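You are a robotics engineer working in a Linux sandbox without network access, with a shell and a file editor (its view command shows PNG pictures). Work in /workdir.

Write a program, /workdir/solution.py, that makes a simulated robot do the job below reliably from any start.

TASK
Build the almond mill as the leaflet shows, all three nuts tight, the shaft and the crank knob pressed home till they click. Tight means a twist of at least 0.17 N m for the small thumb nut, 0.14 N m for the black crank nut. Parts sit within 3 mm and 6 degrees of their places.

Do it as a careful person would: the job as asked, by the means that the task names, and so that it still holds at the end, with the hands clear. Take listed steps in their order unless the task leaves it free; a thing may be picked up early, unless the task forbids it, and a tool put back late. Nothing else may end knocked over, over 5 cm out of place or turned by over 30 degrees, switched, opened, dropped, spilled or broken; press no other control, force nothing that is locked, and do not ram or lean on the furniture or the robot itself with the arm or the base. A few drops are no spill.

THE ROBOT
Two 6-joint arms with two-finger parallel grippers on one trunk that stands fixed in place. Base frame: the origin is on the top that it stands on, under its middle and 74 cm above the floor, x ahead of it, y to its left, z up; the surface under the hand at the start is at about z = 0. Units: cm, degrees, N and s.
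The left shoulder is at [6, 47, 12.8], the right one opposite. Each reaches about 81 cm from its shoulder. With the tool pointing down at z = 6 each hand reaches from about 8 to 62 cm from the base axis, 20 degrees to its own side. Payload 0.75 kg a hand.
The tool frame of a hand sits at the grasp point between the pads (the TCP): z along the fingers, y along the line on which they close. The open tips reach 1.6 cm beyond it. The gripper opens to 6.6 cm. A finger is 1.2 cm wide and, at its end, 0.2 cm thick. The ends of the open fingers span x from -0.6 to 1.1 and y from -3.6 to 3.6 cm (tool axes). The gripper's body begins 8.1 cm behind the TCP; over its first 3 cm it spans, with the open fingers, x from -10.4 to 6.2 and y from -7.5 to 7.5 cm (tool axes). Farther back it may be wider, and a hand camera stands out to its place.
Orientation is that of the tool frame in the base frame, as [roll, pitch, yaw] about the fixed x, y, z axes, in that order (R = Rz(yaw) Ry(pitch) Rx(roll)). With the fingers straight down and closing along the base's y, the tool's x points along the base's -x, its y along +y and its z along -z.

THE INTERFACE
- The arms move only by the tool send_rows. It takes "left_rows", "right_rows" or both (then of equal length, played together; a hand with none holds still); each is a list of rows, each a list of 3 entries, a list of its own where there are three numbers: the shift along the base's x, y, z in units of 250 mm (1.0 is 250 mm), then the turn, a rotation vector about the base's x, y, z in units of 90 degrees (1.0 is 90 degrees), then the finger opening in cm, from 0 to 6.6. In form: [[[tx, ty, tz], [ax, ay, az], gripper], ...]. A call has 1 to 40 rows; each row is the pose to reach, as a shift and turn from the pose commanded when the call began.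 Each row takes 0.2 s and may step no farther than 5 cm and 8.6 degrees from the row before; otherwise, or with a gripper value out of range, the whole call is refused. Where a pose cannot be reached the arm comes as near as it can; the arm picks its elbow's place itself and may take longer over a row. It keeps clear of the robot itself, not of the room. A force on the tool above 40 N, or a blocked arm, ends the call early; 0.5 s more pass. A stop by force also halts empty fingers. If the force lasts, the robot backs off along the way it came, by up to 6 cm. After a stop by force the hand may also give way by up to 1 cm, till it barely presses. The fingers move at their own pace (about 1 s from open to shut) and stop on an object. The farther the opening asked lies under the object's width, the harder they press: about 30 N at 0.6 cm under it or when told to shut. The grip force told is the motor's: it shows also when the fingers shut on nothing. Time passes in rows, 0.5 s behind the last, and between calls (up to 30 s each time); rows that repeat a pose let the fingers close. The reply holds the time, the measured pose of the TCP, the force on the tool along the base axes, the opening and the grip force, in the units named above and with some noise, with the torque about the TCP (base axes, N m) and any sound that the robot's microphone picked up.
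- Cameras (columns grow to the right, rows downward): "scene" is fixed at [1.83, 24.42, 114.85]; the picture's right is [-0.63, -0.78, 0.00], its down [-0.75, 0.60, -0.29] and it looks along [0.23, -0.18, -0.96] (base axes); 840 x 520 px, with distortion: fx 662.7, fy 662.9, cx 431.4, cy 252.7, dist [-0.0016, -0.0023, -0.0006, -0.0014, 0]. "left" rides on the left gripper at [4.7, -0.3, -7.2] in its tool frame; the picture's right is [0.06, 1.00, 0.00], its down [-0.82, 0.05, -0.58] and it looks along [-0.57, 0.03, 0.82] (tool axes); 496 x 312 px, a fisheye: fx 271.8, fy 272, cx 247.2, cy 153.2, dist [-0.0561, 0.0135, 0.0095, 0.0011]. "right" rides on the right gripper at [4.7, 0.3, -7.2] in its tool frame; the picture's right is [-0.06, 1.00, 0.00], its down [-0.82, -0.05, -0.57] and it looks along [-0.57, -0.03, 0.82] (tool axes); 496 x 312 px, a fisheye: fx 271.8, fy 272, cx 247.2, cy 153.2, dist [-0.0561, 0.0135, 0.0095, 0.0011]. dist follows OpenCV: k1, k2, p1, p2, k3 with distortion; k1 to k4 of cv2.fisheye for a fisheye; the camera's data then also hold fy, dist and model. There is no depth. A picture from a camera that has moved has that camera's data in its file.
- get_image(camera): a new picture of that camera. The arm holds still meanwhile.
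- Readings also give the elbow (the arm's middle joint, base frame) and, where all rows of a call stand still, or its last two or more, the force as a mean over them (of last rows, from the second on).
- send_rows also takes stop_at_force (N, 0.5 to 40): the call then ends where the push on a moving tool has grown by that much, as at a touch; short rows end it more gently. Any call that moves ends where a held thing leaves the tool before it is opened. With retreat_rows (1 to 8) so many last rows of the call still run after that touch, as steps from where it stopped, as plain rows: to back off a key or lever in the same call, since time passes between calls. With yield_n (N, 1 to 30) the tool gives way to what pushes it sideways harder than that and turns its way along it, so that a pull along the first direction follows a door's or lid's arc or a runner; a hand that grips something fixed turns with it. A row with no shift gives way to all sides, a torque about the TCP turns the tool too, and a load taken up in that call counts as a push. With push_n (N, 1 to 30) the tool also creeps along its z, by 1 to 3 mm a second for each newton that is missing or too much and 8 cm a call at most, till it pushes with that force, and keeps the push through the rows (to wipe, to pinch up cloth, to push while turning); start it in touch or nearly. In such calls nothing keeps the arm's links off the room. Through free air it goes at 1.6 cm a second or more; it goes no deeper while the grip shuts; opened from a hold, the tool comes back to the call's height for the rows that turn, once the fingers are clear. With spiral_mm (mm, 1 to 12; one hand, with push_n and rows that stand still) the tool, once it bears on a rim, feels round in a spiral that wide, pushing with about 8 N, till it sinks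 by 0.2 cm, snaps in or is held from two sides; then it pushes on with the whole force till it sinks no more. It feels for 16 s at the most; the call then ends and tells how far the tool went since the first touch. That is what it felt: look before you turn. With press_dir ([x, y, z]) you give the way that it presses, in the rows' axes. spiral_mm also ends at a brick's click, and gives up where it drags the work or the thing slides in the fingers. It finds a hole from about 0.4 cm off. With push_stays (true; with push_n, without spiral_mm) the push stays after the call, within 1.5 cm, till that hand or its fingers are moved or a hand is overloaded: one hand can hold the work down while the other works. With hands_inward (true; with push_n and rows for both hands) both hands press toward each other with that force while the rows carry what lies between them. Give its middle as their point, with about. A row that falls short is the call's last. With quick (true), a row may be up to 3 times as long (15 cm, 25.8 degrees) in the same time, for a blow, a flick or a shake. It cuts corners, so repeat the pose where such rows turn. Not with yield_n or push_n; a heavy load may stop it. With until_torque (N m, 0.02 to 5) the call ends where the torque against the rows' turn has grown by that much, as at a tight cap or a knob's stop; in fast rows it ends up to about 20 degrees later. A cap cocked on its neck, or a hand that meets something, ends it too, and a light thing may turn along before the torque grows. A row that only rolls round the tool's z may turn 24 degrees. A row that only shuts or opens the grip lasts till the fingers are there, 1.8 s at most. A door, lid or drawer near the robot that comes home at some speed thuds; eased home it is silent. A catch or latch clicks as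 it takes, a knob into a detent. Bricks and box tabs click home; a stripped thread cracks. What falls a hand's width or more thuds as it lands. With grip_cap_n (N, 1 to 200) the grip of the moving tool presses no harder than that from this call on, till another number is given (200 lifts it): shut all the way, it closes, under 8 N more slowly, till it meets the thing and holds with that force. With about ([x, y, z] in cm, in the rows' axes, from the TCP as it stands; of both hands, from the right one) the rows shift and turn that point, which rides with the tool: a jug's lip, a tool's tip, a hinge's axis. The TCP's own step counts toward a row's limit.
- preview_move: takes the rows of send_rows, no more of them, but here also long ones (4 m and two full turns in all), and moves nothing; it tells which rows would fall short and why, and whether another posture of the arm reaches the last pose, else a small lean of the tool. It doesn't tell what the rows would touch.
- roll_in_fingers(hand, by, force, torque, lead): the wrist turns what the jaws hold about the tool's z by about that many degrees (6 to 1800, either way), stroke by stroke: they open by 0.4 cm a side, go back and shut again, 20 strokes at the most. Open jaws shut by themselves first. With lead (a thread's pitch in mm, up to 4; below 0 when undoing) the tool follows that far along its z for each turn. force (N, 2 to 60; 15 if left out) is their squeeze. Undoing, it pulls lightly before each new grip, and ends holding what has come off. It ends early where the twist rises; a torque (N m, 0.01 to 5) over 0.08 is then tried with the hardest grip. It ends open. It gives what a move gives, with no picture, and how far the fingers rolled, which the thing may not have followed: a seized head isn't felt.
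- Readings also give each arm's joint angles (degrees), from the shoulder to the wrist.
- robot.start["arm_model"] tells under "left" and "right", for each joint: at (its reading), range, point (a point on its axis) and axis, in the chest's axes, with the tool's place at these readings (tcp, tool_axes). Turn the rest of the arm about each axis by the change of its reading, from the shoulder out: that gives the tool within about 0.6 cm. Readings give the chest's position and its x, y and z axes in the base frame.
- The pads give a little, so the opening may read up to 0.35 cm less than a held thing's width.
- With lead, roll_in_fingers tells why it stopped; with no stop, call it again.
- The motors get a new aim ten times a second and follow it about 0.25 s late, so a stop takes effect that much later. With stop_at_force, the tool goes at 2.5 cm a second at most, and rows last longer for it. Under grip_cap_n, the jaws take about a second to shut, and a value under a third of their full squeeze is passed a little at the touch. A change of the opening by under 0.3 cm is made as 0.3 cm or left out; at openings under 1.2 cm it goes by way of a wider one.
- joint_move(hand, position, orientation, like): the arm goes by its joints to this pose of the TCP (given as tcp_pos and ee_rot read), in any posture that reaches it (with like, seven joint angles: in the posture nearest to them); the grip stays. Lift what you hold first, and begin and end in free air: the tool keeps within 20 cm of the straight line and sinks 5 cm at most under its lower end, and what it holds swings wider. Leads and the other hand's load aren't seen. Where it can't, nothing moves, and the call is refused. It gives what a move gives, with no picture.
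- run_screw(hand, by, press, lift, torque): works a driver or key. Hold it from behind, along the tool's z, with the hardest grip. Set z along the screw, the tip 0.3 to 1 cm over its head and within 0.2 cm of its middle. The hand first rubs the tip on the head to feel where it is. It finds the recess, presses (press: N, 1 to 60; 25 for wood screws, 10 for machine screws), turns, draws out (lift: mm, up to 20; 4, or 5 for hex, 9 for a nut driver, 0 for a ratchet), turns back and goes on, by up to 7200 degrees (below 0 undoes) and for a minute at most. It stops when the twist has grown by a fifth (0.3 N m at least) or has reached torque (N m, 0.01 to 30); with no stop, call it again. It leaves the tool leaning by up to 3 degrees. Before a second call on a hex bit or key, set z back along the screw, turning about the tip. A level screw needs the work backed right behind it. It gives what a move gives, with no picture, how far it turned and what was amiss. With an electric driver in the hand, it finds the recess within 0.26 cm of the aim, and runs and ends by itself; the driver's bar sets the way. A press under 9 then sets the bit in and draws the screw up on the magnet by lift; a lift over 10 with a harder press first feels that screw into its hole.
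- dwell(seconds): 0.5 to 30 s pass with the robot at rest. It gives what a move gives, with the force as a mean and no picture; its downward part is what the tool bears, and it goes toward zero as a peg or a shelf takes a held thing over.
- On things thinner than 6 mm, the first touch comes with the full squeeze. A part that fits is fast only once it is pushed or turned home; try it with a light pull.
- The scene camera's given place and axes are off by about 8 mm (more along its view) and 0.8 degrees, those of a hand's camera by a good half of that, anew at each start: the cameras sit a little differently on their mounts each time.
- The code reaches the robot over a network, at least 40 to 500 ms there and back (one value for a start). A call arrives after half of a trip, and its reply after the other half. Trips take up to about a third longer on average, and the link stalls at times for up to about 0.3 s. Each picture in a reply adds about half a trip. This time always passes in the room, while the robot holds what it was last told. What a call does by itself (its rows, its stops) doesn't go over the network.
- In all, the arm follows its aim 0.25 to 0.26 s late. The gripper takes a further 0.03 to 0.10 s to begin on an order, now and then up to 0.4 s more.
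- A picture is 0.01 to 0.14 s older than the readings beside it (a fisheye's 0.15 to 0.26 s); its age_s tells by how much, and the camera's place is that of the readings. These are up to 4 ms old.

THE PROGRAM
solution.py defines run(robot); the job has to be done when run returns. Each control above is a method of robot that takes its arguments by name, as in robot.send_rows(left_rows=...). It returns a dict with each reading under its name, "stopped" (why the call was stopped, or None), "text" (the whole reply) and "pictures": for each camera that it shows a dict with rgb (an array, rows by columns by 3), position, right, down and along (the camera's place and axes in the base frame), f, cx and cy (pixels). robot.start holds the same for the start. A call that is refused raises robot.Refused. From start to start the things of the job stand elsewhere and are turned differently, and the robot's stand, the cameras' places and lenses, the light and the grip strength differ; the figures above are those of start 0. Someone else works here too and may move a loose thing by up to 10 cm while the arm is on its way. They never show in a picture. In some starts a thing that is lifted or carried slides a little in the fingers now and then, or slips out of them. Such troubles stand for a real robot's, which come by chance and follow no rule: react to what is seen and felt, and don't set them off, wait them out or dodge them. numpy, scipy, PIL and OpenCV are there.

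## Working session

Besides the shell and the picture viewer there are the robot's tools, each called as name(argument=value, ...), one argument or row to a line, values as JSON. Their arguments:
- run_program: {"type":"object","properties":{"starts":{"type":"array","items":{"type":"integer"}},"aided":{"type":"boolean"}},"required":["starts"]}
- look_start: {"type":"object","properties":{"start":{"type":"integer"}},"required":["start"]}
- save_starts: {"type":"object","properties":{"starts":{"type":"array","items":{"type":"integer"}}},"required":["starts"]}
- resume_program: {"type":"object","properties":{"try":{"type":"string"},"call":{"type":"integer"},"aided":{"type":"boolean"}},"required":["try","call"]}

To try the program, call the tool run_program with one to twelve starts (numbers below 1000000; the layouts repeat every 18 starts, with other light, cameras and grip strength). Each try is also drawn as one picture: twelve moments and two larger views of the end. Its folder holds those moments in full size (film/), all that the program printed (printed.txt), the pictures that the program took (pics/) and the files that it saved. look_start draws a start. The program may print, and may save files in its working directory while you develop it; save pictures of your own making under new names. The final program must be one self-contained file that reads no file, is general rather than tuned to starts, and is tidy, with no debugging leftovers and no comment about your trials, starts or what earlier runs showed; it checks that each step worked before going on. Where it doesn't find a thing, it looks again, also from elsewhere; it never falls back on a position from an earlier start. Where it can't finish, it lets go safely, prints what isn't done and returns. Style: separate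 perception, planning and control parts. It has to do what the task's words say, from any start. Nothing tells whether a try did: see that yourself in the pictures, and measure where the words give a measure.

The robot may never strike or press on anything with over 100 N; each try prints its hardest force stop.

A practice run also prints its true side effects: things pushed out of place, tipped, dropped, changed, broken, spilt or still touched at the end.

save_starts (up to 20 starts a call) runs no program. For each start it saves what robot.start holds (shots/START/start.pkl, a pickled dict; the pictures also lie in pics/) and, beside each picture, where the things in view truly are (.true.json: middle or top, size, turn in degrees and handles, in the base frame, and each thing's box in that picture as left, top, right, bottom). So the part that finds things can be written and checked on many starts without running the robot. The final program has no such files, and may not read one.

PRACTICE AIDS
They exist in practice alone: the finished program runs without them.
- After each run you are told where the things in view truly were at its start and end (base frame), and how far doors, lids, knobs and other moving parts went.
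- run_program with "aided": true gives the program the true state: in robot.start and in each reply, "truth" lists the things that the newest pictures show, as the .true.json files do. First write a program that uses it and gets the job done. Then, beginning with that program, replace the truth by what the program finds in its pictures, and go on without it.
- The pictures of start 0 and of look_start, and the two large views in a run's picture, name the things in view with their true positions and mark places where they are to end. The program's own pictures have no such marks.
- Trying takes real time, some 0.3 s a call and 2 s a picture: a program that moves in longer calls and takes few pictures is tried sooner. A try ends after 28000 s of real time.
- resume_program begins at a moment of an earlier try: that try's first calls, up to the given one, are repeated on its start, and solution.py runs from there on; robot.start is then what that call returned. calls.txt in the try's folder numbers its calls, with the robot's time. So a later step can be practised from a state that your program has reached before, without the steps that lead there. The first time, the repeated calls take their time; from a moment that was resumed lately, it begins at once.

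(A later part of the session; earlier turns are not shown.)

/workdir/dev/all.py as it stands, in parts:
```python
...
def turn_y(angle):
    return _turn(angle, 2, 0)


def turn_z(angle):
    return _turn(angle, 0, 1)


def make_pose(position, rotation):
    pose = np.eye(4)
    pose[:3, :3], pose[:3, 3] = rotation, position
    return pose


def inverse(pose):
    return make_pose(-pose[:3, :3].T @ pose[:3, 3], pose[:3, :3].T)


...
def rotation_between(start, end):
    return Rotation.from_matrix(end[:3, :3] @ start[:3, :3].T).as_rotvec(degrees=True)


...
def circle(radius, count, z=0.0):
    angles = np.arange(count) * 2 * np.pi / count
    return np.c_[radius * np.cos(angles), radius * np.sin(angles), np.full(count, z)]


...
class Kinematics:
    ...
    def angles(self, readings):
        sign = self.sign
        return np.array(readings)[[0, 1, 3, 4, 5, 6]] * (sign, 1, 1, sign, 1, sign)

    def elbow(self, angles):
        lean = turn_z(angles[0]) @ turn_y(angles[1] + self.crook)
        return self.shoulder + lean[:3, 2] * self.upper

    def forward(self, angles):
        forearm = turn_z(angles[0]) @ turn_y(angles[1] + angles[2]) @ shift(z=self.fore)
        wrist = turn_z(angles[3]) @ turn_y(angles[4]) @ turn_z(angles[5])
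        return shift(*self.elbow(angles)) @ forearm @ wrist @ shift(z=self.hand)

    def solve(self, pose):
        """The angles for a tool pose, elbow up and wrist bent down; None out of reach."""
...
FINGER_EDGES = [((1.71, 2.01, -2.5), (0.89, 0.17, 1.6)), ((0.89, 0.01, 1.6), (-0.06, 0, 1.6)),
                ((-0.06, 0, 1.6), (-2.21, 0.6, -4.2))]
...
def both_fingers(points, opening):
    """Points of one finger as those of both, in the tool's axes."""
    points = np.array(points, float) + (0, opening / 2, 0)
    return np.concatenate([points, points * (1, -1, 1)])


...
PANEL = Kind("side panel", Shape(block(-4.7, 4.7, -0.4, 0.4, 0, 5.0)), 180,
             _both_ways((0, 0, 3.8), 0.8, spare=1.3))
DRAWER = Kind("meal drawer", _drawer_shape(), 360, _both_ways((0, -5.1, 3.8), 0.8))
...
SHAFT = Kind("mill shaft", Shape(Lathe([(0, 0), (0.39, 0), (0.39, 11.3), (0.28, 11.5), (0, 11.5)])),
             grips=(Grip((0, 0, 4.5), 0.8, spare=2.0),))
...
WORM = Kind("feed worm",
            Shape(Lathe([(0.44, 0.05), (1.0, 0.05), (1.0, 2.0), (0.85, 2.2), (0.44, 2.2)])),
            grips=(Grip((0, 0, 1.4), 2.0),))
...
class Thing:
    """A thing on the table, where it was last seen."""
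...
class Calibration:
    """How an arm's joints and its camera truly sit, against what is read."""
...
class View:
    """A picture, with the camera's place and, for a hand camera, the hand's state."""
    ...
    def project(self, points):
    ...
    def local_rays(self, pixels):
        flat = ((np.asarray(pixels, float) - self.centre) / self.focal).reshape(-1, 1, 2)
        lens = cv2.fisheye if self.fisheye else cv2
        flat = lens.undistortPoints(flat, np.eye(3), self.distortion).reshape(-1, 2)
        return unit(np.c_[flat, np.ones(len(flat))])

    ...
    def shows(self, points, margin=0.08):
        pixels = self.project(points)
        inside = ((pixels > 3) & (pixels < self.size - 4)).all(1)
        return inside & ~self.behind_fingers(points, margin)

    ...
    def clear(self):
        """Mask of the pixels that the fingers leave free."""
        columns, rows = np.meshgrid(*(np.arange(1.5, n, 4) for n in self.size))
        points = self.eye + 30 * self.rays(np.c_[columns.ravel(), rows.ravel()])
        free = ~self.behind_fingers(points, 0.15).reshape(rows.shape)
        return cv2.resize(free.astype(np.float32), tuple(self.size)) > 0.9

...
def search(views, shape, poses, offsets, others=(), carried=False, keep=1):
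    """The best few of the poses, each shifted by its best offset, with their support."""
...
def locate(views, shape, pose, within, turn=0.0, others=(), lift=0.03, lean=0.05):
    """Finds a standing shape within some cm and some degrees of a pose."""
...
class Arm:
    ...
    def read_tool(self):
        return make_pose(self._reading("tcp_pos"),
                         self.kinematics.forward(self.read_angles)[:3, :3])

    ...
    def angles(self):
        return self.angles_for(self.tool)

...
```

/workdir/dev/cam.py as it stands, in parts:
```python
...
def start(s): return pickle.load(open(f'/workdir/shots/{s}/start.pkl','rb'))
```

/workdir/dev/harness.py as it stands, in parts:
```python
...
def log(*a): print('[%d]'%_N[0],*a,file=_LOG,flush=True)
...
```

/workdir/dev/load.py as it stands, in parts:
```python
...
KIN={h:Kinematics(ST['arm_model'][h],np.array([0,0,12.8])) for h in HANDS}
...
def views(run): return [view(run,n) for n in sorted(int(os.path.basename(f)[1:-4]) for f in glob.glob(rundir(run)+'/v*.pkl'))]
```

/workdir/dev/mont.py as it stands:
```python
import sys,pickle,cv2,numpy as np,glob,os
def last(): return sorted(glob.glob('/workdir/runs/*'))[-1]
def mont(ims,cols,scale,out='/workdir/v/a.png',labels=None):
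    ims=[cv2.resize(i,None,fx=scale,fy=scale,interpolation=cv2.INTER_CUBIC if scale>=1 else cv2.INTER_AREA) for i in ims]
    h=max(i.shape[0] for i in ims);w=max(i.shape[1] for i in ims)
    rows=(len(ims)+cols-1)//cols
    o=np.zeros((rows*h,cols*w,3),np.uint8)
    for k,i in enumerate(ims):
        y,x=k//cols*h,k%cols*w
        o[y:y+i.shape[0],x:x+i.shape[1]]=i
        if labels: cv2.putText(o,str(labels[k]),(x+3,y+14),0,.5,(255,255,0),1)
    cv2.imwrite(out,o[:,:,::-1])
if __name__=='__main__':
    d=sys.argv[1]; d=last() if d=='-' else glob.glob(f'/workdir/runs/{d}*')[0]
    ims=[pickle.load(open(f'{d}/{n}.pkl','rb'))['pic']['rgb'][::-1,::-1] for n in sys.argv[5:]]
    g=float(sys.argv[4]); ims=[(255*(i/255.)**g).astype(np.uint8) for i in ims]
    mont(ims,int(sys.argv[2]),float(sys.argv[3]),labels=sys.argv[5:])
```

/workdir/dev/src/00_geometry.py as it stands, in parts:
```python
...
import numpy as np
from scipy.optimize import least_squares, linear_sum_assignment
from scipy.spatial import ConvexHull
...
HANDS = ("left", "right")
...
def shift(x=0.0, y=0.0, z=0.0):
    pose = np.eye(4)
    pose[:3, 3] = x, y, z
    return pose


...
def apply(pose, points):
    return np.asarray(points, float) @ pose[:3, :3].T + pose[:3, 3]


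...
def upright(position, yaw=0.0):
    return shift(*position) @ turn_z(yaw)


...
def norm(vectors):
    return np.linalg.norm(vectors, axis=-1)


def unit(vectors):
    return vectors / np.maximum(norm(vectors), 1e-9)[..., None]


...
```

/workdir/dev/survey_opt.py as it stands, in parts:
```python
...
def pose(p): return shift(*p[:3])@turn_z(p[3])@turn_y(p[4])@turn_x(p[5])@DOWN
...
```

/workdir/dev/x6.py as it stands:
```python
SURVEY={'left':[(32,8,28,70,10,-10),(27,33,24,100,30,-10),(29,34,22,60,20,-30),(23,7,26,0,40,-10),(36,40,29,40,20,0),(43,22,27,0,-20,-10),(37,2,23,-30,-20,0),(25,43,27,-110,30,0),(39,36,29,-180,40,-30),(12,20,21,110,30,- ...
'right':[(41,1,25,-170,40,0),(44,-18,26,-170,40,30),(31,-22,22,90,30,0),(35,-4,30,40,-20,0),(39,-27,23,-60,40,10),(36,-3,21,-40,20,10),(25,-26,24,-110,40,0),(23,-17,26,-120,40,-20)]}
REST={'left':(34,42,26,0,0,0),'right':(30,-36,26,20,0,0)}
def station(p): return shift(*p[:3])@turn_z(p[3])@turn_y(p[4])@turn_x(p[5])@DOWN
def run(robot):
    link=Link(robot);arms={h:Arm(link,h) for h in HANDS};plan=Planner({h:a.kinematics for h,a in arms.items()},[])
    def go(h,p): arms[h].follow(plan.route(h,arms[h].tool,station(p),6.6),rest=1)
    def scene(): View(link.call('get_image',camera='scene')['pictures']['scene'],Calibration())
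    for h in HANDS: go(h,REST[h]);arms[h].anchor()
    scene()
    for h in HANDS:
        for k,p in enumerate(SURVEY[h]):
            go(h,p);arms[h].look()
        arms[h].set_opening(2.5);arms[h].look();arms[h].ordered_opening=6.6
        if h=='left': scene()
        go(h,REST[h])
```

View /workdir/runs/023_start21/film.png

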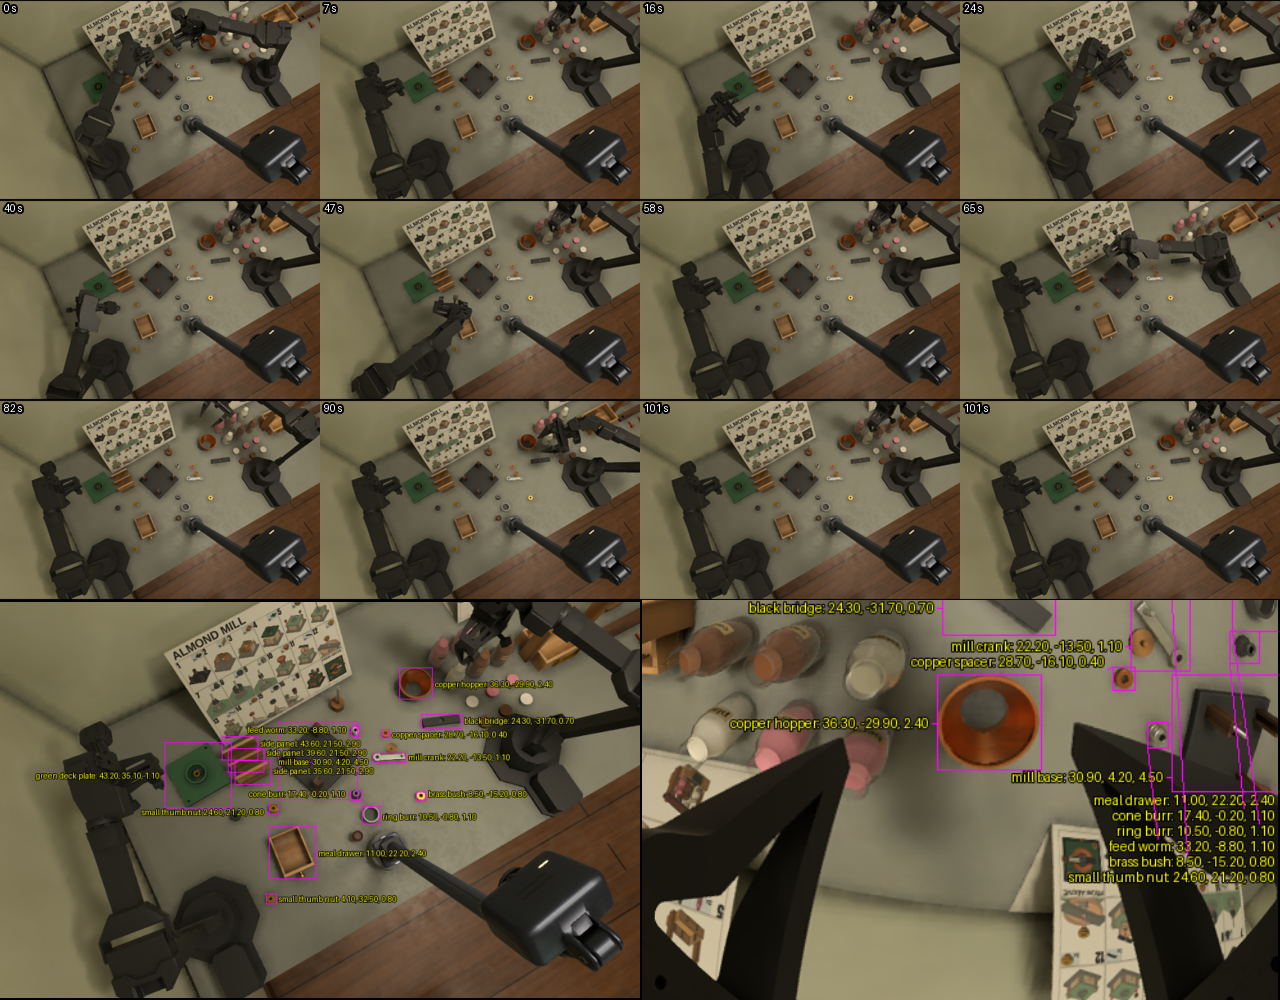

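```bash
cd /workdir/dev
cat > src/22_calibrate.py <<'EOF'

def finger_distances(views):
    """Each pixel's distance from the fingers' outline, at three times the pictures' size."""
    grey = np.percentile([view.rgb.mean(2) for view in views], 70, axis=0).astype(np.uint8)
    grey = cv2.resize(grey, None, fx=3, fy=3, interpolation=cv2.INTER_CUBIC)
    free = cv2.threshold(grey, 0, 1, cv2.THRESH_OTSU)[1]
    outside, inside = (cv2.distanceTransform(mask, cv2.DIST_L2, 0) for mask in (free, 1 - free))
    return cv2.GaussianBlur(outside - inside, (0, 0), 2) / 3


def finger_misfit(view, distances):
    points = np.vstack([np.linspace(*edge, 8)[1:-1] for edge in FINGER_EDGES])
    pixels = view.project(apply(view.tool, both_fingers(points, view.opening)))
    return map_coordinates(distances, 3 * pixels.T[::-1] + 1, order=1, mode="nearest", output=float)


def shared_features(views):
    """Features that pairs of views share: the views' numbers, and the ray in each camera."""
    sift = cv2.SIFT_create(contrastThreshold=0.015, enable_precise_upscale=True)
    features, numbers, rays = {}, [], []
    for number, view in enumerate(views):
        mask = cv2.erode(view.clear.astype(np.uint8), np.ones((9, 9), np.uint8))
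        spots, looks = sift.detectAndCompute(cv2.cvtColor(view.rgb, cv2.COLOR_RGB2GRAY), mask)
        fine = [index for index, spot in enumerate(spots) if spot.size < 9]
        if len(fine) > 15:
            features[number] = (view.local_rays([spots[index].pt for index in fine]),
                                unit(np.sqrt(looks[fine])))
    for pair in itertools.combinations(features, 2):
        (first, first_looks), (second, second_looks) = (features[number] for number in pair)
        unlike = 1 - first_looks @ second_looks.T
        match, least = unlike.argmin(1), np.partition(unlike, 1, axis=1)
        good = (least[:, 0] < 0.65 * least[:, 1]) & (unlike.argmin(0)[match] == range(len(match)))
        both = np.stack([first[good], second[match[good]]], 1)
        if len(both) >= 14:
            flat = (both[..., :2] / both[..., 2:]).swapaxes(0, 1).copy()
            agree = cv2.findEssentialMat(*flat, np.eye(3), cv2.RANSAC, 0.999, 0.004)[1]
            if agree is not None and agree.sum() >= max(14, len(both) / 3):
                rays.extend(both[agree.ravel() > 0])
                numbers += [pair] * int(agree.sum())
    return np.array(numbers, int).reshape(-1, 2), np.array(rays).reshape(-1, 2, 3)


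def feature_misfit(views, numbers, rays):
    """By how many pixels the two rays to each shared feature miss one another."""
    poses = np.array([view.pose for view in views])[numbers]
    first, second = np.einsum("nkij,nkj->kni", poses[..., :3, :3], rays)
    across = poses[:, 1, :3, 3] - poses[:, 0, :3, 3]
    planes = np.cross(across, first), np.cross(across, second)
    return views[0].focal[0] * (planes[0] * second).sum(1) / np.hypot(*map(norm, planes))


def robust_fit(misfit, values, spread, widths):
    """Values, expected within a spread of zero, that leave the least misfit but for outliers."""
    for width in widths:
        errors = misfit(values)
        slopes = np.array([(misfit(values + step) - errors) / 1e-3
                           for step in 1e-3 * np.eye(len(values))]).T
        step = np.zeros(len(values))
        for _ in range(4):
            weighted = slopes.T / (1 + ((errors + slopes @ step) / width) ** 2) ** 1.5
            step = -np.linalg.solve(weighted @ slopes + np.diag(spread ** -2.0),
                                    weighted @ errors + values / spread ** 2)
        values = values + step
    return values, misfit(values)


def calibrate(calibrations, views):
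    """Fits each arm's calibration to its views; tells how many shared features bear it out."""
    distances = {hand: finger_distances(views[hand]) for hand in HANDS}
    every = [view for hand in HANDS for view in views[hand]]

    def fingers(values):
        for hand, (joints, mount) in zip(HANDS, values.reshape(2, 2, 6)):
            calibrations[hand].joints, calibrations[hand].mount = joints, mount
            for view in views[hand]:
                view.calibrate(calibrations[hand])
        return np.concatenate([finger_misfit(views[hand][0], distances[hand]) for hand in HANDS])

    def everything(values):
        return np.r_[fingers(values), feature_misfit(every, *features)]

    spread = np.tile(np.repeat([1.2, 1.2, 0.5, 0.5], 3), 2)
    values, _ = robust_fit(fingers, np.zeros(24), spread, (30, 15, 8, 4, 2, 1))
    features = shared_features(every)
    _, errors = robust_fit(everything, values, spread, (30, 15, 8, 4, 2, 1, 0.7, 0.7))
    return int((np.abs(feature_misfit(every, *features)) < 1).sum())

EOF
sed -i 's/^from scipy.optimize import least_squares, linear_sum_assignment/from scipy.ndimage import map_coordinates\nfrom scipy.optimize import least_squares, linear_sum_assignment/' src/00_geometry.py
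cat >> load.py <<'EOF'
def rundir(d): return sorted(glob.glob('/workdir/runs/*'))[-1] if d=='-' else f'/workdir/runs/{d}' if '_' in d else glob.glob(f'/workdir/runs/{d}_*')[0]
KINDS={k.name:k for k in list(globals().values()) if isinstance(k,Kind)}
def true_pose(t):
    k=KINDS[t['name']];return upright(t['centre'],t['yaw'])@shift(*-(np.array((0,-.8,2.35)) if k is DRAWER else k.shape.middle))
def truths(V):
    D={(t['name'],tuple(t['centre'])):t for v in V for t in v.truth if t['name'] in KINDS};out=[]
    for t in D.values():
        P=true_pose(t);k=KINDS[t['name']];P[2,3]=.4 if k in(PANEL,SHAFT) else 0;out.append(Thing(k,P))
    return out
EOF
cat > caltest.py <<'EOF'
from load import *
from multiprocessing import Pool
def one(s):
    V=views(f'023_start{s}');t0=time.time();cal={h:Calibration(KIN[h]) for h in HANDS}
    vs={h:[v for v in V if v.hand==h and v.opening>6] for h in HANDS};n=calibrate(cal,vs);dt=time.time()-t0
    pickle.dump({h:(c.joints,c.mount) for h,c in cal.items()},open(f'/workdir/runs/023_start{s}/cal.pkl','wb'))
    T=truths(V);o=f'{s} n={n} t={dt:.1f} things {len(T)}'
    for h in HANDS:
        A=[];B=[]
        for t in T:
            if t.kind in(PANEL,SHAFT,WORM): continue
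            c=apply(t.pose,t.kind.shape.middle);w=[v for v in vs[h] if v.shows(c[None],.2)[0] and norm(v.eye-c)<48]
            if len(w)<3: continue
            f=locate(w,t.kind.shape,t.pose,1.0,2 if t.kind.period else 0,lift=.5)
            if f.support>.55: A.append(t.pose[:3,3]);B.append(f.pose[:3,3])
        A=np.array(A);B=np.array(B);R=Rotation.align_vectors((A-A.mean(0))*(1,1,0),(B-B.mean(0))*(1,1,0))[0];e=R.apply(B-B.mean(0))-(A-A.mean(0))
        pl=np.linalg.lstsq(np.c_[np.ones(len(A)),A[:,:2]-(30,10)],B[:,2],rcond=None)[0]
        c=[v for v in V if v.hand==h and v.opening<6][0];c.calibrate(cal[h]);fm=finger_misfit(vs[h][0],finger_distances(vs[h]));cm=finger_misfit(c,finger_distances([c]))
        o+=f'\n  {h[0]} {cal[h].joints} {cal[h].mount} k={len(A)} off {(B-A).mean(0)[:2]} xy {norm(e[:,:2]).mean():.2f} z {pl[0]:.2f} sl {np.degrees(pl[1:])} fing {np.median(abs(fm)):.2f} {np.median(abs(cm)):.2f}'
    return o
with Pool(2) as p:
    for o in p.imap(one,range(18,30)): print(o)
EOF
python3 caltest.py
```

```text
18 n=2372 t=4.9 things 16
  l [ 0.77 -0.   -0.21 -1.39  0.74  1.72] [-0.14  0.46  0.37 -0.5  -0.52  0.24] k=5 off [-0.01 -0.07] xy 0.04 z -0.07 sl [0.21 0.03] fing 0.38 1.99
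  r [ 0.4  -0.1   0.2  -1.17 -0.95  1.87] [ 0.58  0.09  0.59  0.09 -0.55 -0.  ] k=5 off [0.23 0.08] xy 0.03 z -0.35 sl [ 0.11 -0.59] fing 0.18 2.88
19 n=3084 t=7.6 things 17
  l [ 0.95  0.36 -0.01  0.57  0.84  0.22] [ 0.08  0.12  0.01 -0.15  0.42 -0.45] k=8 off [0.18 0.41] xy 0.03 z -0.14 sl [-0.18 -0.22] fing 0.32 0.96
  r [ 0.42  0.35 -0.52  1.63 -2.91 -1.83] [-0.15 -0.27 -0.1  -0.08  0.59 -0.29] k=5 off [0.67 0.68] xy 0.05 z -0.46 sl [ 0.05 -0.75] fing 0.42 1.39
20 n=2023 t=5.9 things 16
  l [ 1.03  0.06 -0.53 -1.85  2.27 -1.02] [-0.06 -0.17  0.94 -0.16 -0.02  0.35] k=5 off [-0.34 -0.09] xy 0.02 z 0.05 sl [0.03 0.07] fing 0.18 2.73
  r [ 1.47 -0.13  0.42 -3.4  -1.2   1.59] [ 0.14  0.42  0.89 -0.56 -0.01  0.03] k=6 off [-0.13  0.04] xy 0.04 z -0.03 sl [ 0.07 -0.17] fing 0.14 5.01
21 n=2141 t=5.3 things 17
  l [ 1.12  0.25  0.23 -0.88  0.52  2.68] [ 0.11  0.07  0.15 -0.41  0.17  0.39] k=4 off [-0.12  0.07] xy 0.01 z -0.00 sl [-0.18 -0.31] fing 0.19 2.93
  r [-0.74  0.28  0.31  3.18 -1.57  0.73] [ 0.17 -0.01  0.1  -0.23 -0.18  0.18] k=7 off [0.27 0.49] xy 0.05 z -0.42 sl [-0.38 -0.12] fing 0.19 4.38
22 n=2305 t=6.8 things 16
  l [-0.48  0.44 -0.43  1.74  0.69  0.03] [ 0.16 -0.16 -0.01  0.18  0.3   0.27] k=5 off [-0.02 -0.01] xy 0.05 z -0.03 sl [-0.16 -0.01] fing 0.16 3.51
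  r [ 1.72  0.25 -0.03 -4.76 -0.84 -3.06] [ 0.34 -0.18  1.03 -0.2   0.33  0.11] k=5 off [ 0.08 -0.08] xy 0.06 z -0.10 sl [0.06 0.05] fing 0.18 2.16
23 n=2318 t=6.9 things 16
  l [ 0.82  0.08  0.02 -2.26 -0.33  3.26] [ 0.54  0.31  0.11  0.02 -0.42  0.26] k=4 off [0.09 0.01] xy 0.02 z -0.09 sl [ 0.16 -0.07] fing 4.30 2.82
  r [ 0.92  0.63 -0.41 -2.62 -0.3   0.98] [ 0.04 -0.18 -0.6   0.02 -0.4   0.93] k=6 off [ 0.12 -0.04] xy 0.10 z -0.40 sl [-0.21 -0.11] fing 0.35 1.97
24 n=1855 t=6.5 things 16
  l [ 0.62  0.2   0.02 -2.47 -0.71  0.73] [-0.17  0.16  0.24 -0.31 -0.38 -0.23] k=5 off [ 0.27 -0.34] xy 0.10 z -0.47 sl [ 0.16 -0.06] fing 0.63 3.27
  r [-2.74  0.06 -0.14  5.9   1.53 -1.2 ] [ 0.59 -0.48 -0.03 -0.08  0.33  0.05] k=7 off [ 0.06 -0.05] xy 0.08 z -0.71 sl [ 0.73 -0.85] fing 0.22 1.04
25 n=3255 t=5.8 things 16
  l [-2.15 -0.01 -0.05  4.92 -0.5  -1.86] [-0.18 -0.35  0.27  0.08  0.77 -0.55] k=4 off [0.17 0.25] xy 0.05 z 0.01 sl [-0.26 -0.12] fing 1.81 2.94
  r [ 0.67 -0.32  0.46 -2.07 -0.42 -0.34] [ 0.66  0.51 -0.52 -0.22 -0.03  0.33] k=8 off [-0.09 -0.16] xy 0.06 z 0.11 sl [-0.    0.21] fing 4.46 3.04
26 n=2867 t=5.8 things 16
  l [ 0.76 -0.38 -0.09 -1.3   1.28 -2.74] [ 0.08 -0.39 -0.05 -0.47  0.54  0.08] k=2 off [-0.26  0.18] xy 0.06 z 0.00 sl [-0.28  0.53] fing 0.19 2.31
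  r [ 0.49 -0.44  0.46 -0.32 -0.58 -2.31] [ 0.05 -0.17 -0.28 -0.11  0.06  0.02] k=5 off [-0.05  0.15] xy 0.04 z 0.01 sl [ 0.09 -0.  ] fing 0.30 3.88
27 n=2137 t=6.3 things 16
  l [-0.92  0.34 -0.33  3.05  3.02  1.27] [-0.01  0.06  0.28 -0.1  -0.27 -0.03] k=3 off [-0.86  0.31] xy 0.06 z 0.43 sl [-0.52 -0.65] fing 3.75 3.81
  r [ 0.7  -0.24  0.51 -0.69  0.28 -3.76] [-0.39 -0.03 -0.01  0.13  0.58  0.06] k=8 off [-0.68  0.13] xy 0.08 z 0.05 sl [-0.01  0.2 ] fing 1.25 1.73
28 n=2030 t=4.9 things 16
  l [-0.05  0.21 -0.09  1.55  0.91  0.98] [ 0.23  0.36 -0.8  -0.01  0.15 -0.23] k=6 off [-0.33  0.21] xy 0.05 z -0.01 sl [-0.1  -0.09] fing 0.25 1.07
  r [-0.86 -0.1   0.01  3.38  0.73  2.56] [ 0.32  0.19  0.89 -0.08  0.01 -0.08] k=5 off [-0.25  0.36] xy 0.09 z -0.31 sl [ 0.12 -0.6 ] fing 0.42 3.87
29 n=1926 t=6.6 things 16
  l [ 1.54 -0.08 -0.07 -3.41  0.05  0.69] [-0.01 -0.13  0.5  -0.24  0.23  0.35] k=5 off [ 0.01 -0.06] xy 0.05 z -0.04 sl [-0.01  0.24] fing 0.13 1.99
  r [-0.79  0.19 -0.56  2.27  0.76 -1.55] [-0.14 -0.04  0.19 -0.13  0.56  0.15] k=8 off [0.12 0.18] xy 0.05 z -0.19 sl [ 0.2  -0.21] fing 0.35 2.20/workdir/dev/caltest.py:16: UserWarning: Optimal rotation is not uniquely or poorly defined for the given sets of vectors.
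  A=np.array(A);B=np.array(B);R=Rotation.align_vectors((A-A.mean(0))*(1,1,0),(B-B.mean(0))*(1,1,0))[0];e=R.apply(B-B.mean(0))-(A-A.mean(0))
```

```bash
cd /workdir/dev; cat >> load.py <<'EOF'
def survey(run):
    V=views(run);cal={h:Calibration(KIN[h],*c) for h,c in pickle.load(open(rundir(run)+'/cal.pkl','rb')).items()}
    for v in V:
        if v.hand: v.calibrate(cal[v.hand])
    return V,cal
def dots(im,u,col=(255,0,0),z=1,r=1):
    im=np.ascontiguousarray(im)
    for p in u: cv2.circle(im,tuple(np.rint(((p+.5)*z-.5)*8).astype(int).tolist()),int(8*r),col,-1,cv2.LINE_AA,3)
    return im
EOF
cat > t.py <<'EOF'
from load import *
ims=[];P=np.vstack([np.linspace(*edge, 8)[1:-1] for edge in FINGER_EDGES])
for s,h in((23,'left'),(25,'right'),(27,'left'),(20,'right')):
    V,cal=survey(f'023_start{s}');vs=[v for v in V if v.hand==h and v.opening>6];c=[v for v in V if v.hand==h and v.opening<6][0]
    g=np.percentile([v.rgb for v in vs],70,axis=0).astype(np.uint8);d=finger_distances(vs)[1::3,1::3];g[abs(d)<.6]=(0,255,0)
    f=lambda v:v.project(apply(v.tool,both_fingers(P,v.opening)))
    ims+=[dots(g,f(vs[0])),dots(c.rgb.copy(),f(c)),vs[3].rgb]
mont(ims,3,1)
EOF
python3 t.py
```

```text
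(no output)
```

View /workdir/v/a.png

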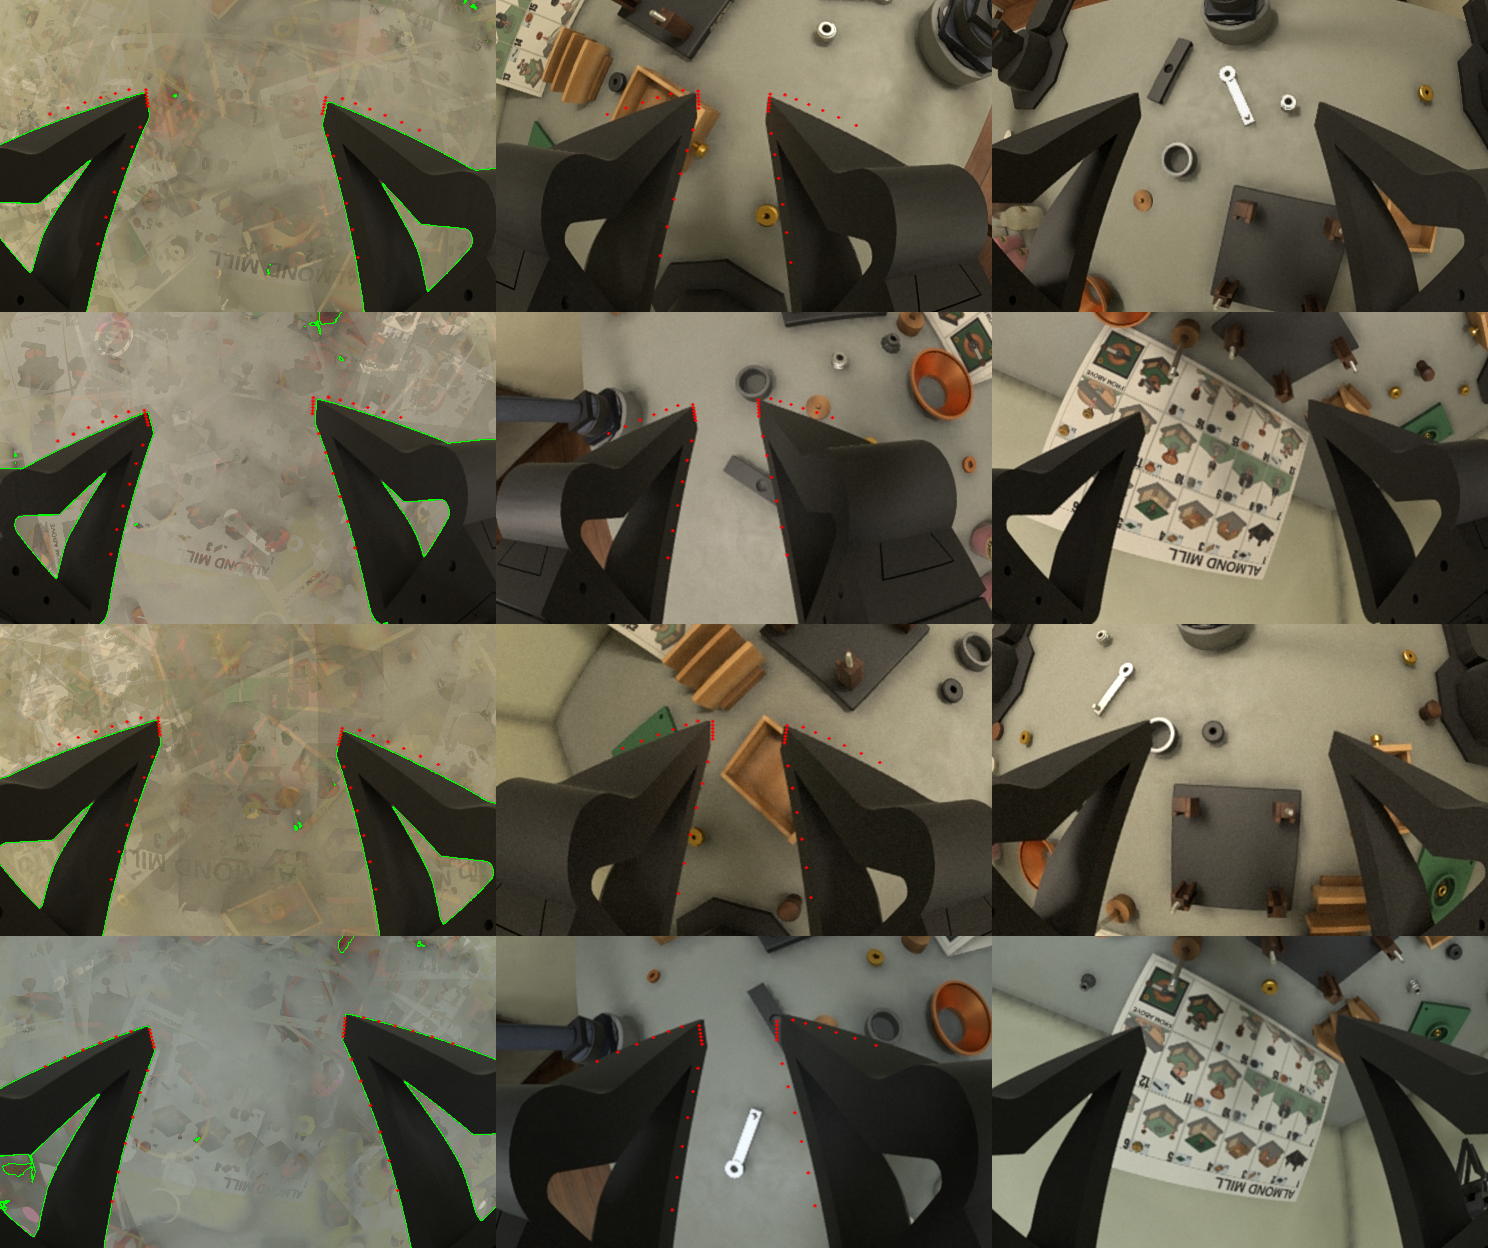

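```bash
cd /workdir/dev; cat > cal2.py <<'EOF'
from load import *
from multiprocessing import Pool
def torque(K,q):
    R3=lambda T:T[:3,:3];B=R3(turn_z(q[0]));s=K.shoulder;u=B@R3(turn_y(q[1]));e=K.elbow(q);F=B@R3(turn_y(q[1]+q[2]));w=e+F[:,2]*K.fore
    G=F@R3(turn_z(q[3]));R=G@R3(turn_y(q[4])@turn_z(q[5]))
    ms=[(.79,s+u@[2,0,22.6]),(.32,e+F[:,2]*10.6),(.41,e+F[:,2]*25),(.115,w+R[:,2]*4.6),(.6,w+R@[-.7,0,10.5])]
    t=lambda o,a,m:sum(np.cross(p-o,[0,0,-9.81*x])@a for x,p in m)/100
    return np.array([0,t(s,B[:,1],ms),t(e,B[:,1],ms[1:]),t(w,F[:,2],ms[3:]),t(w,G[:,1],ms[3:]),t(w,R[:,2],ms[4:])])
def one(s):
    V,cal=survey(f'023_start{s}');vs={h:[v for v in V if v.hand==h and v.opening>6] for h in HANDS};E=vs['left']+vs['right']
    D={h:finger_distances(vs[h]) for h in HANDS};F=shared_features(E);o=f'{s} {len(F[0])} perview {np.bincount(F[0].ravel())}'
    for k,v in enumerate(E): v.t=torque(KIN[v.hand],v.angles);v.d=np.sign(v.angles-E[k-1].angles)
    for names in (['off'],['off','comp'],['off','back'],['off','dir'],['off','gain']):
        n=len(names)*6+6
        def res(x):
            for v in E:
                y=x[n*(v.hand=='right'):][:n];f={'off':np.ones(6),'comp':v.t*.3,'back':np.tanh(v.t/.05)*[0,0,0,1,1,1],'dir':v.d,'gain':np.radians(v.angles)}
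                v.calibrate(Calibration(KIN[v.hand],(y[6:].reshape(-1,6)*[f[k] for k in names]).sum(0),y[:6]))
            return np.r_[np.tile(np.concatenate([finger_misfit(vs[h][0],D[h]) for h in HANDS])/3,40),feature_misfit(E,*F)]
        x=np.concatenate([np.r_[cal[h].mount,cal[h].joints,np.zeros(n-12)] for h in HANDS]);sp=np.tile(np.r_[[.5]*6,1.2,.4,.4,2.5,1.5,2,[.5]*(n-12)],2)
        x,e=robust_fit(res,x,sp,(4,2,1,.7,.7));e=e[-len(F[0]):]
        o+=f'\n  {names[-1]:5} cost {np.log1p((e/.5)**2).sum():.0f} med {np.median(abs(e)):.3f} L {x[n-6:n]} R {x[-6:]}'
    return o
if __name__=='__main__':
  with Pool(2) as p:
    for o in p.imap(one,(18,19,23,24,25,27)): print(o)
EOF
python3 cal2.py
```

```text
18 2524 perview [548 297 248   0  49 560 578  14 319 223 580 267   0 702 285 378]
  off   cost 1573 med 0.185 L [ 0.78  0.05 -0.3  -1.39  0.79  1.7 ] R [ 0.4  -0.11  0.18 -1.19 -0.94  1.84]
  comp  cost 1536 med 0.174 L [ 0.    0.02 -0.3  -0.27 -0.4   0.01] R [ 0.    0.01  0.18 -0.33 -0.19  0.01]
  back  cost 1545 med 0.178 L [ 0.    0.    0.   -0.01 -0.04  0.12] R [ 0.    0.    0.   -0.06 -0.05  0.27]
  dir   cost 1489 med 0.156 L [ 0.04  0.02 -0.01  0.01  0.01  0.07] R [-0.    0.04  0.06 -0.08  0.04  0.  ]
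  gain  cost 1513 med 0.169 L [-0.19 -0.02 -0.1   0.04  0.01  0.06] R [-0.01  0.09  0.07  0.03 -0.3  -0.01]
19 3325 perview [681 335 393   0 189 718 755  37 377 264 677 396  16 793 315 560  16 128]
  off   cost 2202 med 0.189 L [ 1.01  0.47 -0.1   0.57  0.88  0.27] R [ 0.41  0.29 -0.45  1.66 -3.02 -2.62]
  comp  cost 2146 med 0.176 L [ 0.    0.04 -0.08 -0.36 -0.22  0.02] R [0.   0.1  0.04 0.28 0.64 0.03]
  back  cost 2162 med 0.177 L [ 0.    0.    0.   -0.03 -0.01  0.2 ] R [0.   0.   0.   0.01 0.04 0.65]
  dir   cost 2107 med 0.160 L [ 0.01  0.02 -0.    0.03  0.02  0.04] R [ 0.03  0.01 -0.03 -0.04 -0.03 -0.02]
  gain  cost 2115 med 0.166 L [-0.08 -0.02 -0.04  0.07  0.02  0.02] R [ 0.05  0.33 -0.05 -0.22 -0.61 -0.03]
23 2406 perview [485 295 421   0 162 546 388 191 351 242 562 193   0 515 131 300  15  15]
  off   cost 2059 med 0.276 L [ 0.81  0.1   0.14 -2.29 -0.47  3.64] R [ 0.88  0.56 -0.15 -2.6  -0.36  1.18]
  comp  cost 1982 med 0.251 L [ 0.   -0.12 -0.26  0.07 -0.19  0.  ] R [ 0.   -0.12 -0.25 -0.23 -0.4  -0.01]
  back  cost 2023 med 0.265 L [ 0.    0.    0.   -0.01  0.01  0.12] R [ 0.    0.    0.   -0.01 -0.07 -0.46]
  dir   cost 1806 med 0.206 L [-0.03  0.06  0.03  0.13  0.01  0.09] R [-0.    0.17  0.18  0.01  0.03 -0.1 ]
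  gain  cost 1808 med 0.204 L [-0.3  -0.   -0.01 -0.2  -0.03  0.14] R [-0.03 -0.35  0.18 -0.02 -0.81 -0.08]
24 2087 perview [430 216 279   0 154 576 436   0 309 136 371 108  18 558 215 316  35  17]
  off   cost 1821 med 0.245 L [ 0.62  0.37 -0.27 -2.46 -0.53  0.63] R [-2.75 -0.12 -0.07  5.94  1.52 -1.27]
  comp  cost 1744 med 0.216 L [ 0.    0.12 -0.07 -0.94 -0.37  0.01] R [ 0.    0.07 -0.13  0.25  0.23  0.01]
  back  cost 1761 med 0.215 L [ 0.    0.    0.   -0.1  -0.04  0.14] R [0.   0.   0.   0.05 0.1  0.62]
  dir   cost 1712 med 0.198 L [ 0.15  0.   -0.04 -0.12  0.04  0.14] R [ 0.02 -0.12 -0.05 -0.03 -0.    0.08]
  gain  cost 1683 med 0.199 L [ 0.01 -0.17 -0.15  0.11  0.07  0.04] R [ 0.25  0.21 -0.06 -0.05 -0.02  0.03]
25 3298 perview [568  48 494   0 367 597 828   0 372 289 781 391   0 821 419 568   0  53]
  off   cost 2224 med 0.254 L [-2.07  0.   -0.11  4.95 -0.5  -2.83] R [ 0.59 -0.19  0.39 -2.1  -0.49 -0.55]
  comp  cost 2022 med 0.231 L [ 0.    0.05 -0.19  0.33 -0.22 -0.05] R [ 0.   -0.32 -0.26 -0.39 -0.85 -0.01]
  back  cost 2111 med 0.241 L [ 0.    0.    0.   -0.01 -0.06 -0.47] R [ 0.    0.    0.   -0.   -0.07 -0.99]
  dir   cost 1889 med 0.189 L [-0.06 -0.26 -0.12 -0.06 -0.15  0.09] R [ 0.05  0.03  0.01  0.08 -0.02 -0.19]
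  gain  cost 1846 med 0.193 L [ 0.08  0.59  0.25 -0.39  0.2   0.14] R [ 0.06 -0.16  0.33  0.09  0.18 -0.06]
27 2163 perview [523  77 314   0 191 333 648   0 114  16 526 231   0 592 235 460   0  66]
  off   cost 1676 med 0.301 L [-0.96  0.23 -0.21  3.09  2.93  1.27] R [ 0.68 -0.19  0.45 -0.68  0.35 -3.79]
  comp  cost 1596 med 0.290 L [ 0.    0.12 -0.15  0.13 -0.17 -0.03] R [ 0.   -0.21 -0.03 -0.32 -0.47  0.  ]
  back  cost 1637 med 0.303 L [ 0.    0.    0.    0.   -0.06 -0.68] R [ 0.    0.    0.    0.   -0.03 -0.34]
  dir   cost 1338 med 0.219 L [-0.12 -0.1  -0.1   0.07 -0.09  0.12] R [ 0.08  0.04 -0.05  0.08 -0.02 -0.16]
  gain  cost 1326 med 0.221 L [ 0.03  0.54  0.28 -0.19  0.1   0.23] R [ 0.19  0.06  0.29  0.06 -0.06 -0.04]
```

```bash
cd /workdir/dev; cat > t.py <<'EOF'
from load import *
import re
for s in (18,23,24,25,27,29):
    V=views(f'023_start{s}');L={int(l[1:l.index(']')]):l for l in open(rundir(f'023_start{s}')+'/log.txt')};o=[]
    for v in V:
        if v.hand: p=eval(re.search(r' t [\d.]+ (\[.*?\])',L[v.n-1]).group(1));o.append(norm(v.read_tool[:3,3]-p)*10)
    pic=pickle.load(open(rundir(f'023_start{s}')+f'/v{V[2].n}.pkl','rb'))[0]
    print(s,np.round(o,1),{k:v for k,v in pic.items() if k in('age_s','f','fy','cx','cy','dist')},open(rundir(f'023_start{s}')+'/calls.txt').read().split('\n')[5:8])
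EOF
python3 t.py
```

```text
18 [0. 0. 0. 0. 0. 0. 0. 0. 0. 0. 0. 0. 0. 0. 0. 0. 0. 0. 0. 0.] {'f': 271.8, 'cx': 247.2, 'cy': 153.2, 'fy': 272.0, 'dist': array([-0.06,  0.01,  0.01,  0.  ]), 'age_s': 0.212} ['6 11.4 s send_rows', '7 11.6 s get_image', '8 14.8 s send_rows']
23 [0. 0. 0. 0. 0. 0. 0. 0. 0. 0. 0. 0. 0. 0. 0. 0. 0. 0. 0. 0.] {'f': 271.8, 'cx': 247.2, 'cy': 153.2, 'fy': 272.0, 'dist': array([-0.06,  0.01,  0.01,  0.  ]), 'age_s': 0.237} ['6 10.6 s send_rows', '7 10.7 s get_image', '8 13.8 s send_rows']
24 [0. 0. 0. 0. 0. 0. 0. 0. 0. 0. 0. 0. 0. 0. 0. 0. 0. 0. 0. 0.] {'f': 271.8, 'cx': 247.2, 'cy': 153.2, 'fy': 272.0, 'dist': array([-0.06,  0.01,  0.01,  0.  ]), 'age_s': 0.222} ['6 12.9 s send_rows', '7 13.5 s get_image', '8 16.9 s send_rows']
25 [0. 0. 0. 0. 0. 0. 0. 0. 0. 0. 0. 0. 0. 0. 0. 0. 0. 0. 0. 0.] {'f': 271.8, 'cx': 247.2, 'cy': 153.2, 'fy': 272.0, 'dist': array([-0.06,  0.01,  0.01,  0.  ]), 'age_s': 0.195} ['6 11.7 s send_rows', '7 11.8 s get_image', '8 15.1 s send_rows']
27 [0. 0. 0. 0. 0. 0. 0. 0. 0. 0. 0. 0. 0. 0. 0. 0. 0. 0. 0. 0.] {'f': 271.8, 'cx': 247.2, 'cy': 153.2, 'fy': 272.0, 'dist': array([-0.06,  0.01,  0.01,  0.  ]), 'age_s': 0.199} ['6 11.3 s send_rows', '7 11.4 s get_image', '8 14.5 s send_rows']
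29 [0. 0. 0. 0. 0. 0. 0. 0. 0. 0. 0. 0. 0. 0. 0. 0. 0. 0. 0. 0.] {'f': 271.8, 'cx': 247.2, 'cy': 153.2, 'fy': 272.0, 'dist': array([-0.06,  0.01,  0.01,  0.  ]), 'age_s': 0.177} ['6 11.1 s send_rows', '7 11.1 s get_image', '8 14.2 s send_rows']
```

```bash
cd /workdir/dev; cat > t.py <<'EOF'
from load import *
for s in (18,23,24,25,27,29):
    V=views(f'023_start{s}');h='left'
    M=np.array([inverse(v.read_tool)@v.read_pose for v in V if v.hand==h]);print(s,np.median(M[:,:3,3],0),norm(M[:,:3,3]-np.median(M[:,:3,3],0))*10)
pic=pickle.load(open(rundir(f'023_start{s}')+f'/v{V[2].n}.pkl','rb'))[0];np.set_printoptions(precision=6);print({k:v for k,v in pic.items() if k!='rgb'})
for h in HANDS:
  M=[]
  for s in range(18):
    st=pickle.load(open(f'/workdir/shots/{s}/start.pkl','rb'));q=KIN[h].angles(st[h+'_joint angles']);t=make_pose(st[h+'_tcp_pos'],KIN[h].forward(q)[:3,:3])
    m=inverse(t)@View(st['pictures'][h],Calibration()).pose;M.append(np.r_[m[:3,3],rotation_between(np.eye(4),m)])
  print(np.mean(M,0),np.std(M,0))
EOF
python3 t.py
```

```text
18 [ 4.8  -0.35 -7.11] [0.41 0.67 0.25 0.96 0.69 1.05 1.39 2.1  1.9  0.97 0.73]
23 [ 4.66 -0.28 -7.18] [0.51 0.68 0.48 1.35 0.61 1.16 1.55 2.34 1.93 0.88 1.15]
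24 [ 4.77 -0.35 -7.14] [1.56 0.76 0.54 0.75 0.65 1.09 1.63 1.7  1.78 0.84 0.91]
25 [ 4.69 -0.3  -7.17] [0.53 0.77 0.49 0.87 0.76 0.9  1.41 1.95 1.59 0.97 1.09]
27 [ 4.69 -0.3  -7.18] [0.61 0.74 0.66 1.08 0.85 1.38 1.31 2.3  1.87 1.88 1.24]
29 [ 4.83 -0.23 -7.19] [0.79 0.8  0.54 1.45 0.8  1.2  1.47 2.24 1.69 1.   1.08]
{'position': array([25.99, 32.24, 32.61]), 'right': array([-0.943 , -0.3072, -0.1274]), 'down': array([-0.3181,  0.9451,  0.0749]), 'along': array([ 0.0974,  0.1112, -0.9891]), 'f': 271.8, 'cx': 247.2, 'cy': 153.2, 'fy': 272.0, 'dist': array([-0.0561,  0.0135,  0.0095,  0.0011]), 'model': 'fisheye', 'age_s': 0.177}
[  4.740485  -0.288197  -7.160103 -28.129124 -26.471063  83.554019] [0.091241 0.06606  0.014171 0.085601 0.071335 0.053081]
[  4.773346   0.28671   -7.10484  -26.935835 -28.561252  90.221875] [0.081163 0.065728 0.015987 0.106206 0.056082 0.053842]
```

```bash
cd /workdir/dev; cat > t.py <<'EOF'
from load import *
np.set_printoptions(precision=3)
for s in (18,23,24,25,27,29):
  V=views(f'023_start{s}')
  for h in HANDS:
    W=[v for v in V if v.hand==h];F=[KIN[h].forward(v.angles) for v in W]
    d=np.array([v.read_tool[:3,3]-f[:3,3] for v,f in zip(W,F)]);M=np.array([inverse(f)@v.read_pose for v,f in zip(W,F)])
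    R=Rotation.from_matrix(M[:,:3,:3]);m=R.mean();Rt=[v.read_pose[:3,:3]@m.as_matrix().T for v in W]
    A=np.vstack([np.c_[r,np.eye(3)] for r in Rt]);b=np.concatenate([v.read_pose[:3,3]-v.read_tool[:3,3] for v in W]);x=np.linalg.lstsq(A,b,rcond=None)[0]
    print(s,h[0],'tcp-fk',d.mean(0),d.std(0),'mount',M[:,:3,3].mean(0),M[:,:3,3].std(0),m.as_rotvec(degrees=True),'fit',x,(A@x-b).std().round(3))
EOF
python3 t.py
```

```text
18 l tcp-fk [0.003 0.007 0.017] [0.027 0.025 0.022] mount [ 4.78  -0.329 -7.143] [0.076 0.068 0.046] [-28.136 -26.508  83.531] fit [ 4.767 -0.286 -7.146  0.059 -0.087  0.004] 0.014
18 r tcp-fk [ 0.003 -0.008 -0.016] [0.018 0.024 0.034] mount [ 4.741  0.266 -7.094] [0.083 0.075 0.044] [-26.889 -28.546  90.156] fit [ 4.763  0.292 -7.163 -0.051  0.125 -0.048] 0.012
23 l tcp-fk [-0.006 -0.002  0.011] [0.016 0.029 0.023] mount [ 4.71  -0.276 -7.178] [0.071 0.09  0.044] [-28.13  -26.489  83.537] fit [ 4.739 -0.283 -7.129  0.026  0.125  0.032] 0.01
23 r tcp-fk [-0.004  0.008  0.002] [0.022 0.02  0.031] mount [ 4.708  0.282 -7.137] [0.071 0.07  0.064] [-26.876 -28.591  90.233] fit [ 4.753  0.281 -7.133 -0.025 -0.117 -0.034] 0.017
24 l tcp-fk [0.001 0.004 0.004] [0.027 0.022 0.022] mount [ 4.76  -0.326 -7.144] [0.084 0.082 0.046] [-28.093 -26.477  83.6  ] fit [ 4.765 -0.288 -7.169  0.112 -0.079 -0.002] 0.029
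24 r tcp-fk [ 0.009 -0.009 -0.019] [0.022 0.022 0.019] mount [ 4.734  0.256 -7.091] [0.051 0.079 0.058] [-26.903 -28.551  90.29 ] fit [ 4.746  0.297 -7.14  -0.083  0.083 -0.032] 0.013
25 l tcp-fk [ 0.011  0.012 -0.   ] [0.019 0.02  0.025] mount [ 4.7   -0.292 -7.165] [0.067 0.086 0.059] [-28.127 -26.536  83.608] fit [ 4.746 -0.275 -7.124  0.076  0.096  0.044] 0.015
25 r tcp-fk [ 0.015  0.001 -0.023] [0.027 0.019 0.028] mount [ 4.684  0.277 -7.141] [0.079 0.053 0.045] [-26.923 -28.536  90.279] fit [ 4.738  0.29  -7.137 -0.057 -0.08  -0.018] 0.016
27 l tcp-fk [-0.008 -0.003  0.003] [0.014 0.018 0.028] mount [ 4.713 -0.296 -7.165] [0.07  0.096 0.053] [-28.099 -26.473  83.517] fit [ 4.745 -0.282 -7.13   0.062  0.116  0.035] 0.017
27 r tcp-fk [-0.007  0.008 -0.016] [0.02  0.012 0.025] mount [ 4.695  0.272 -7.139] [0.088 0.073 0.041] [-26.9   -28.614  90.236] fit [ 4.759  0.295 -7.152 -0.059 -0.109 -0.048] 0.012
29 l tcp-fk [-0.004  0.009  0.007] [0.019 0.019 0.029] mount [ 4.791 -0.251 -7.188] [0.069 0.084 0.056] [-28.098 -26.439  83.532] fit [ 4.752 -0.286 -7.158 -0.124 -0.04   0.005] 0.014
29 r tcp-fk [-0.015  0.013 -0.008] [0.02  0.007 0.034] mount [ 4.741  0.325 -7.079] [0.062 0.088 0.033] [-26.9   -28.576  90.201] fit [ 4.756  0.295 -7.139  0.121  0.011 -0.044] 0.013
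```

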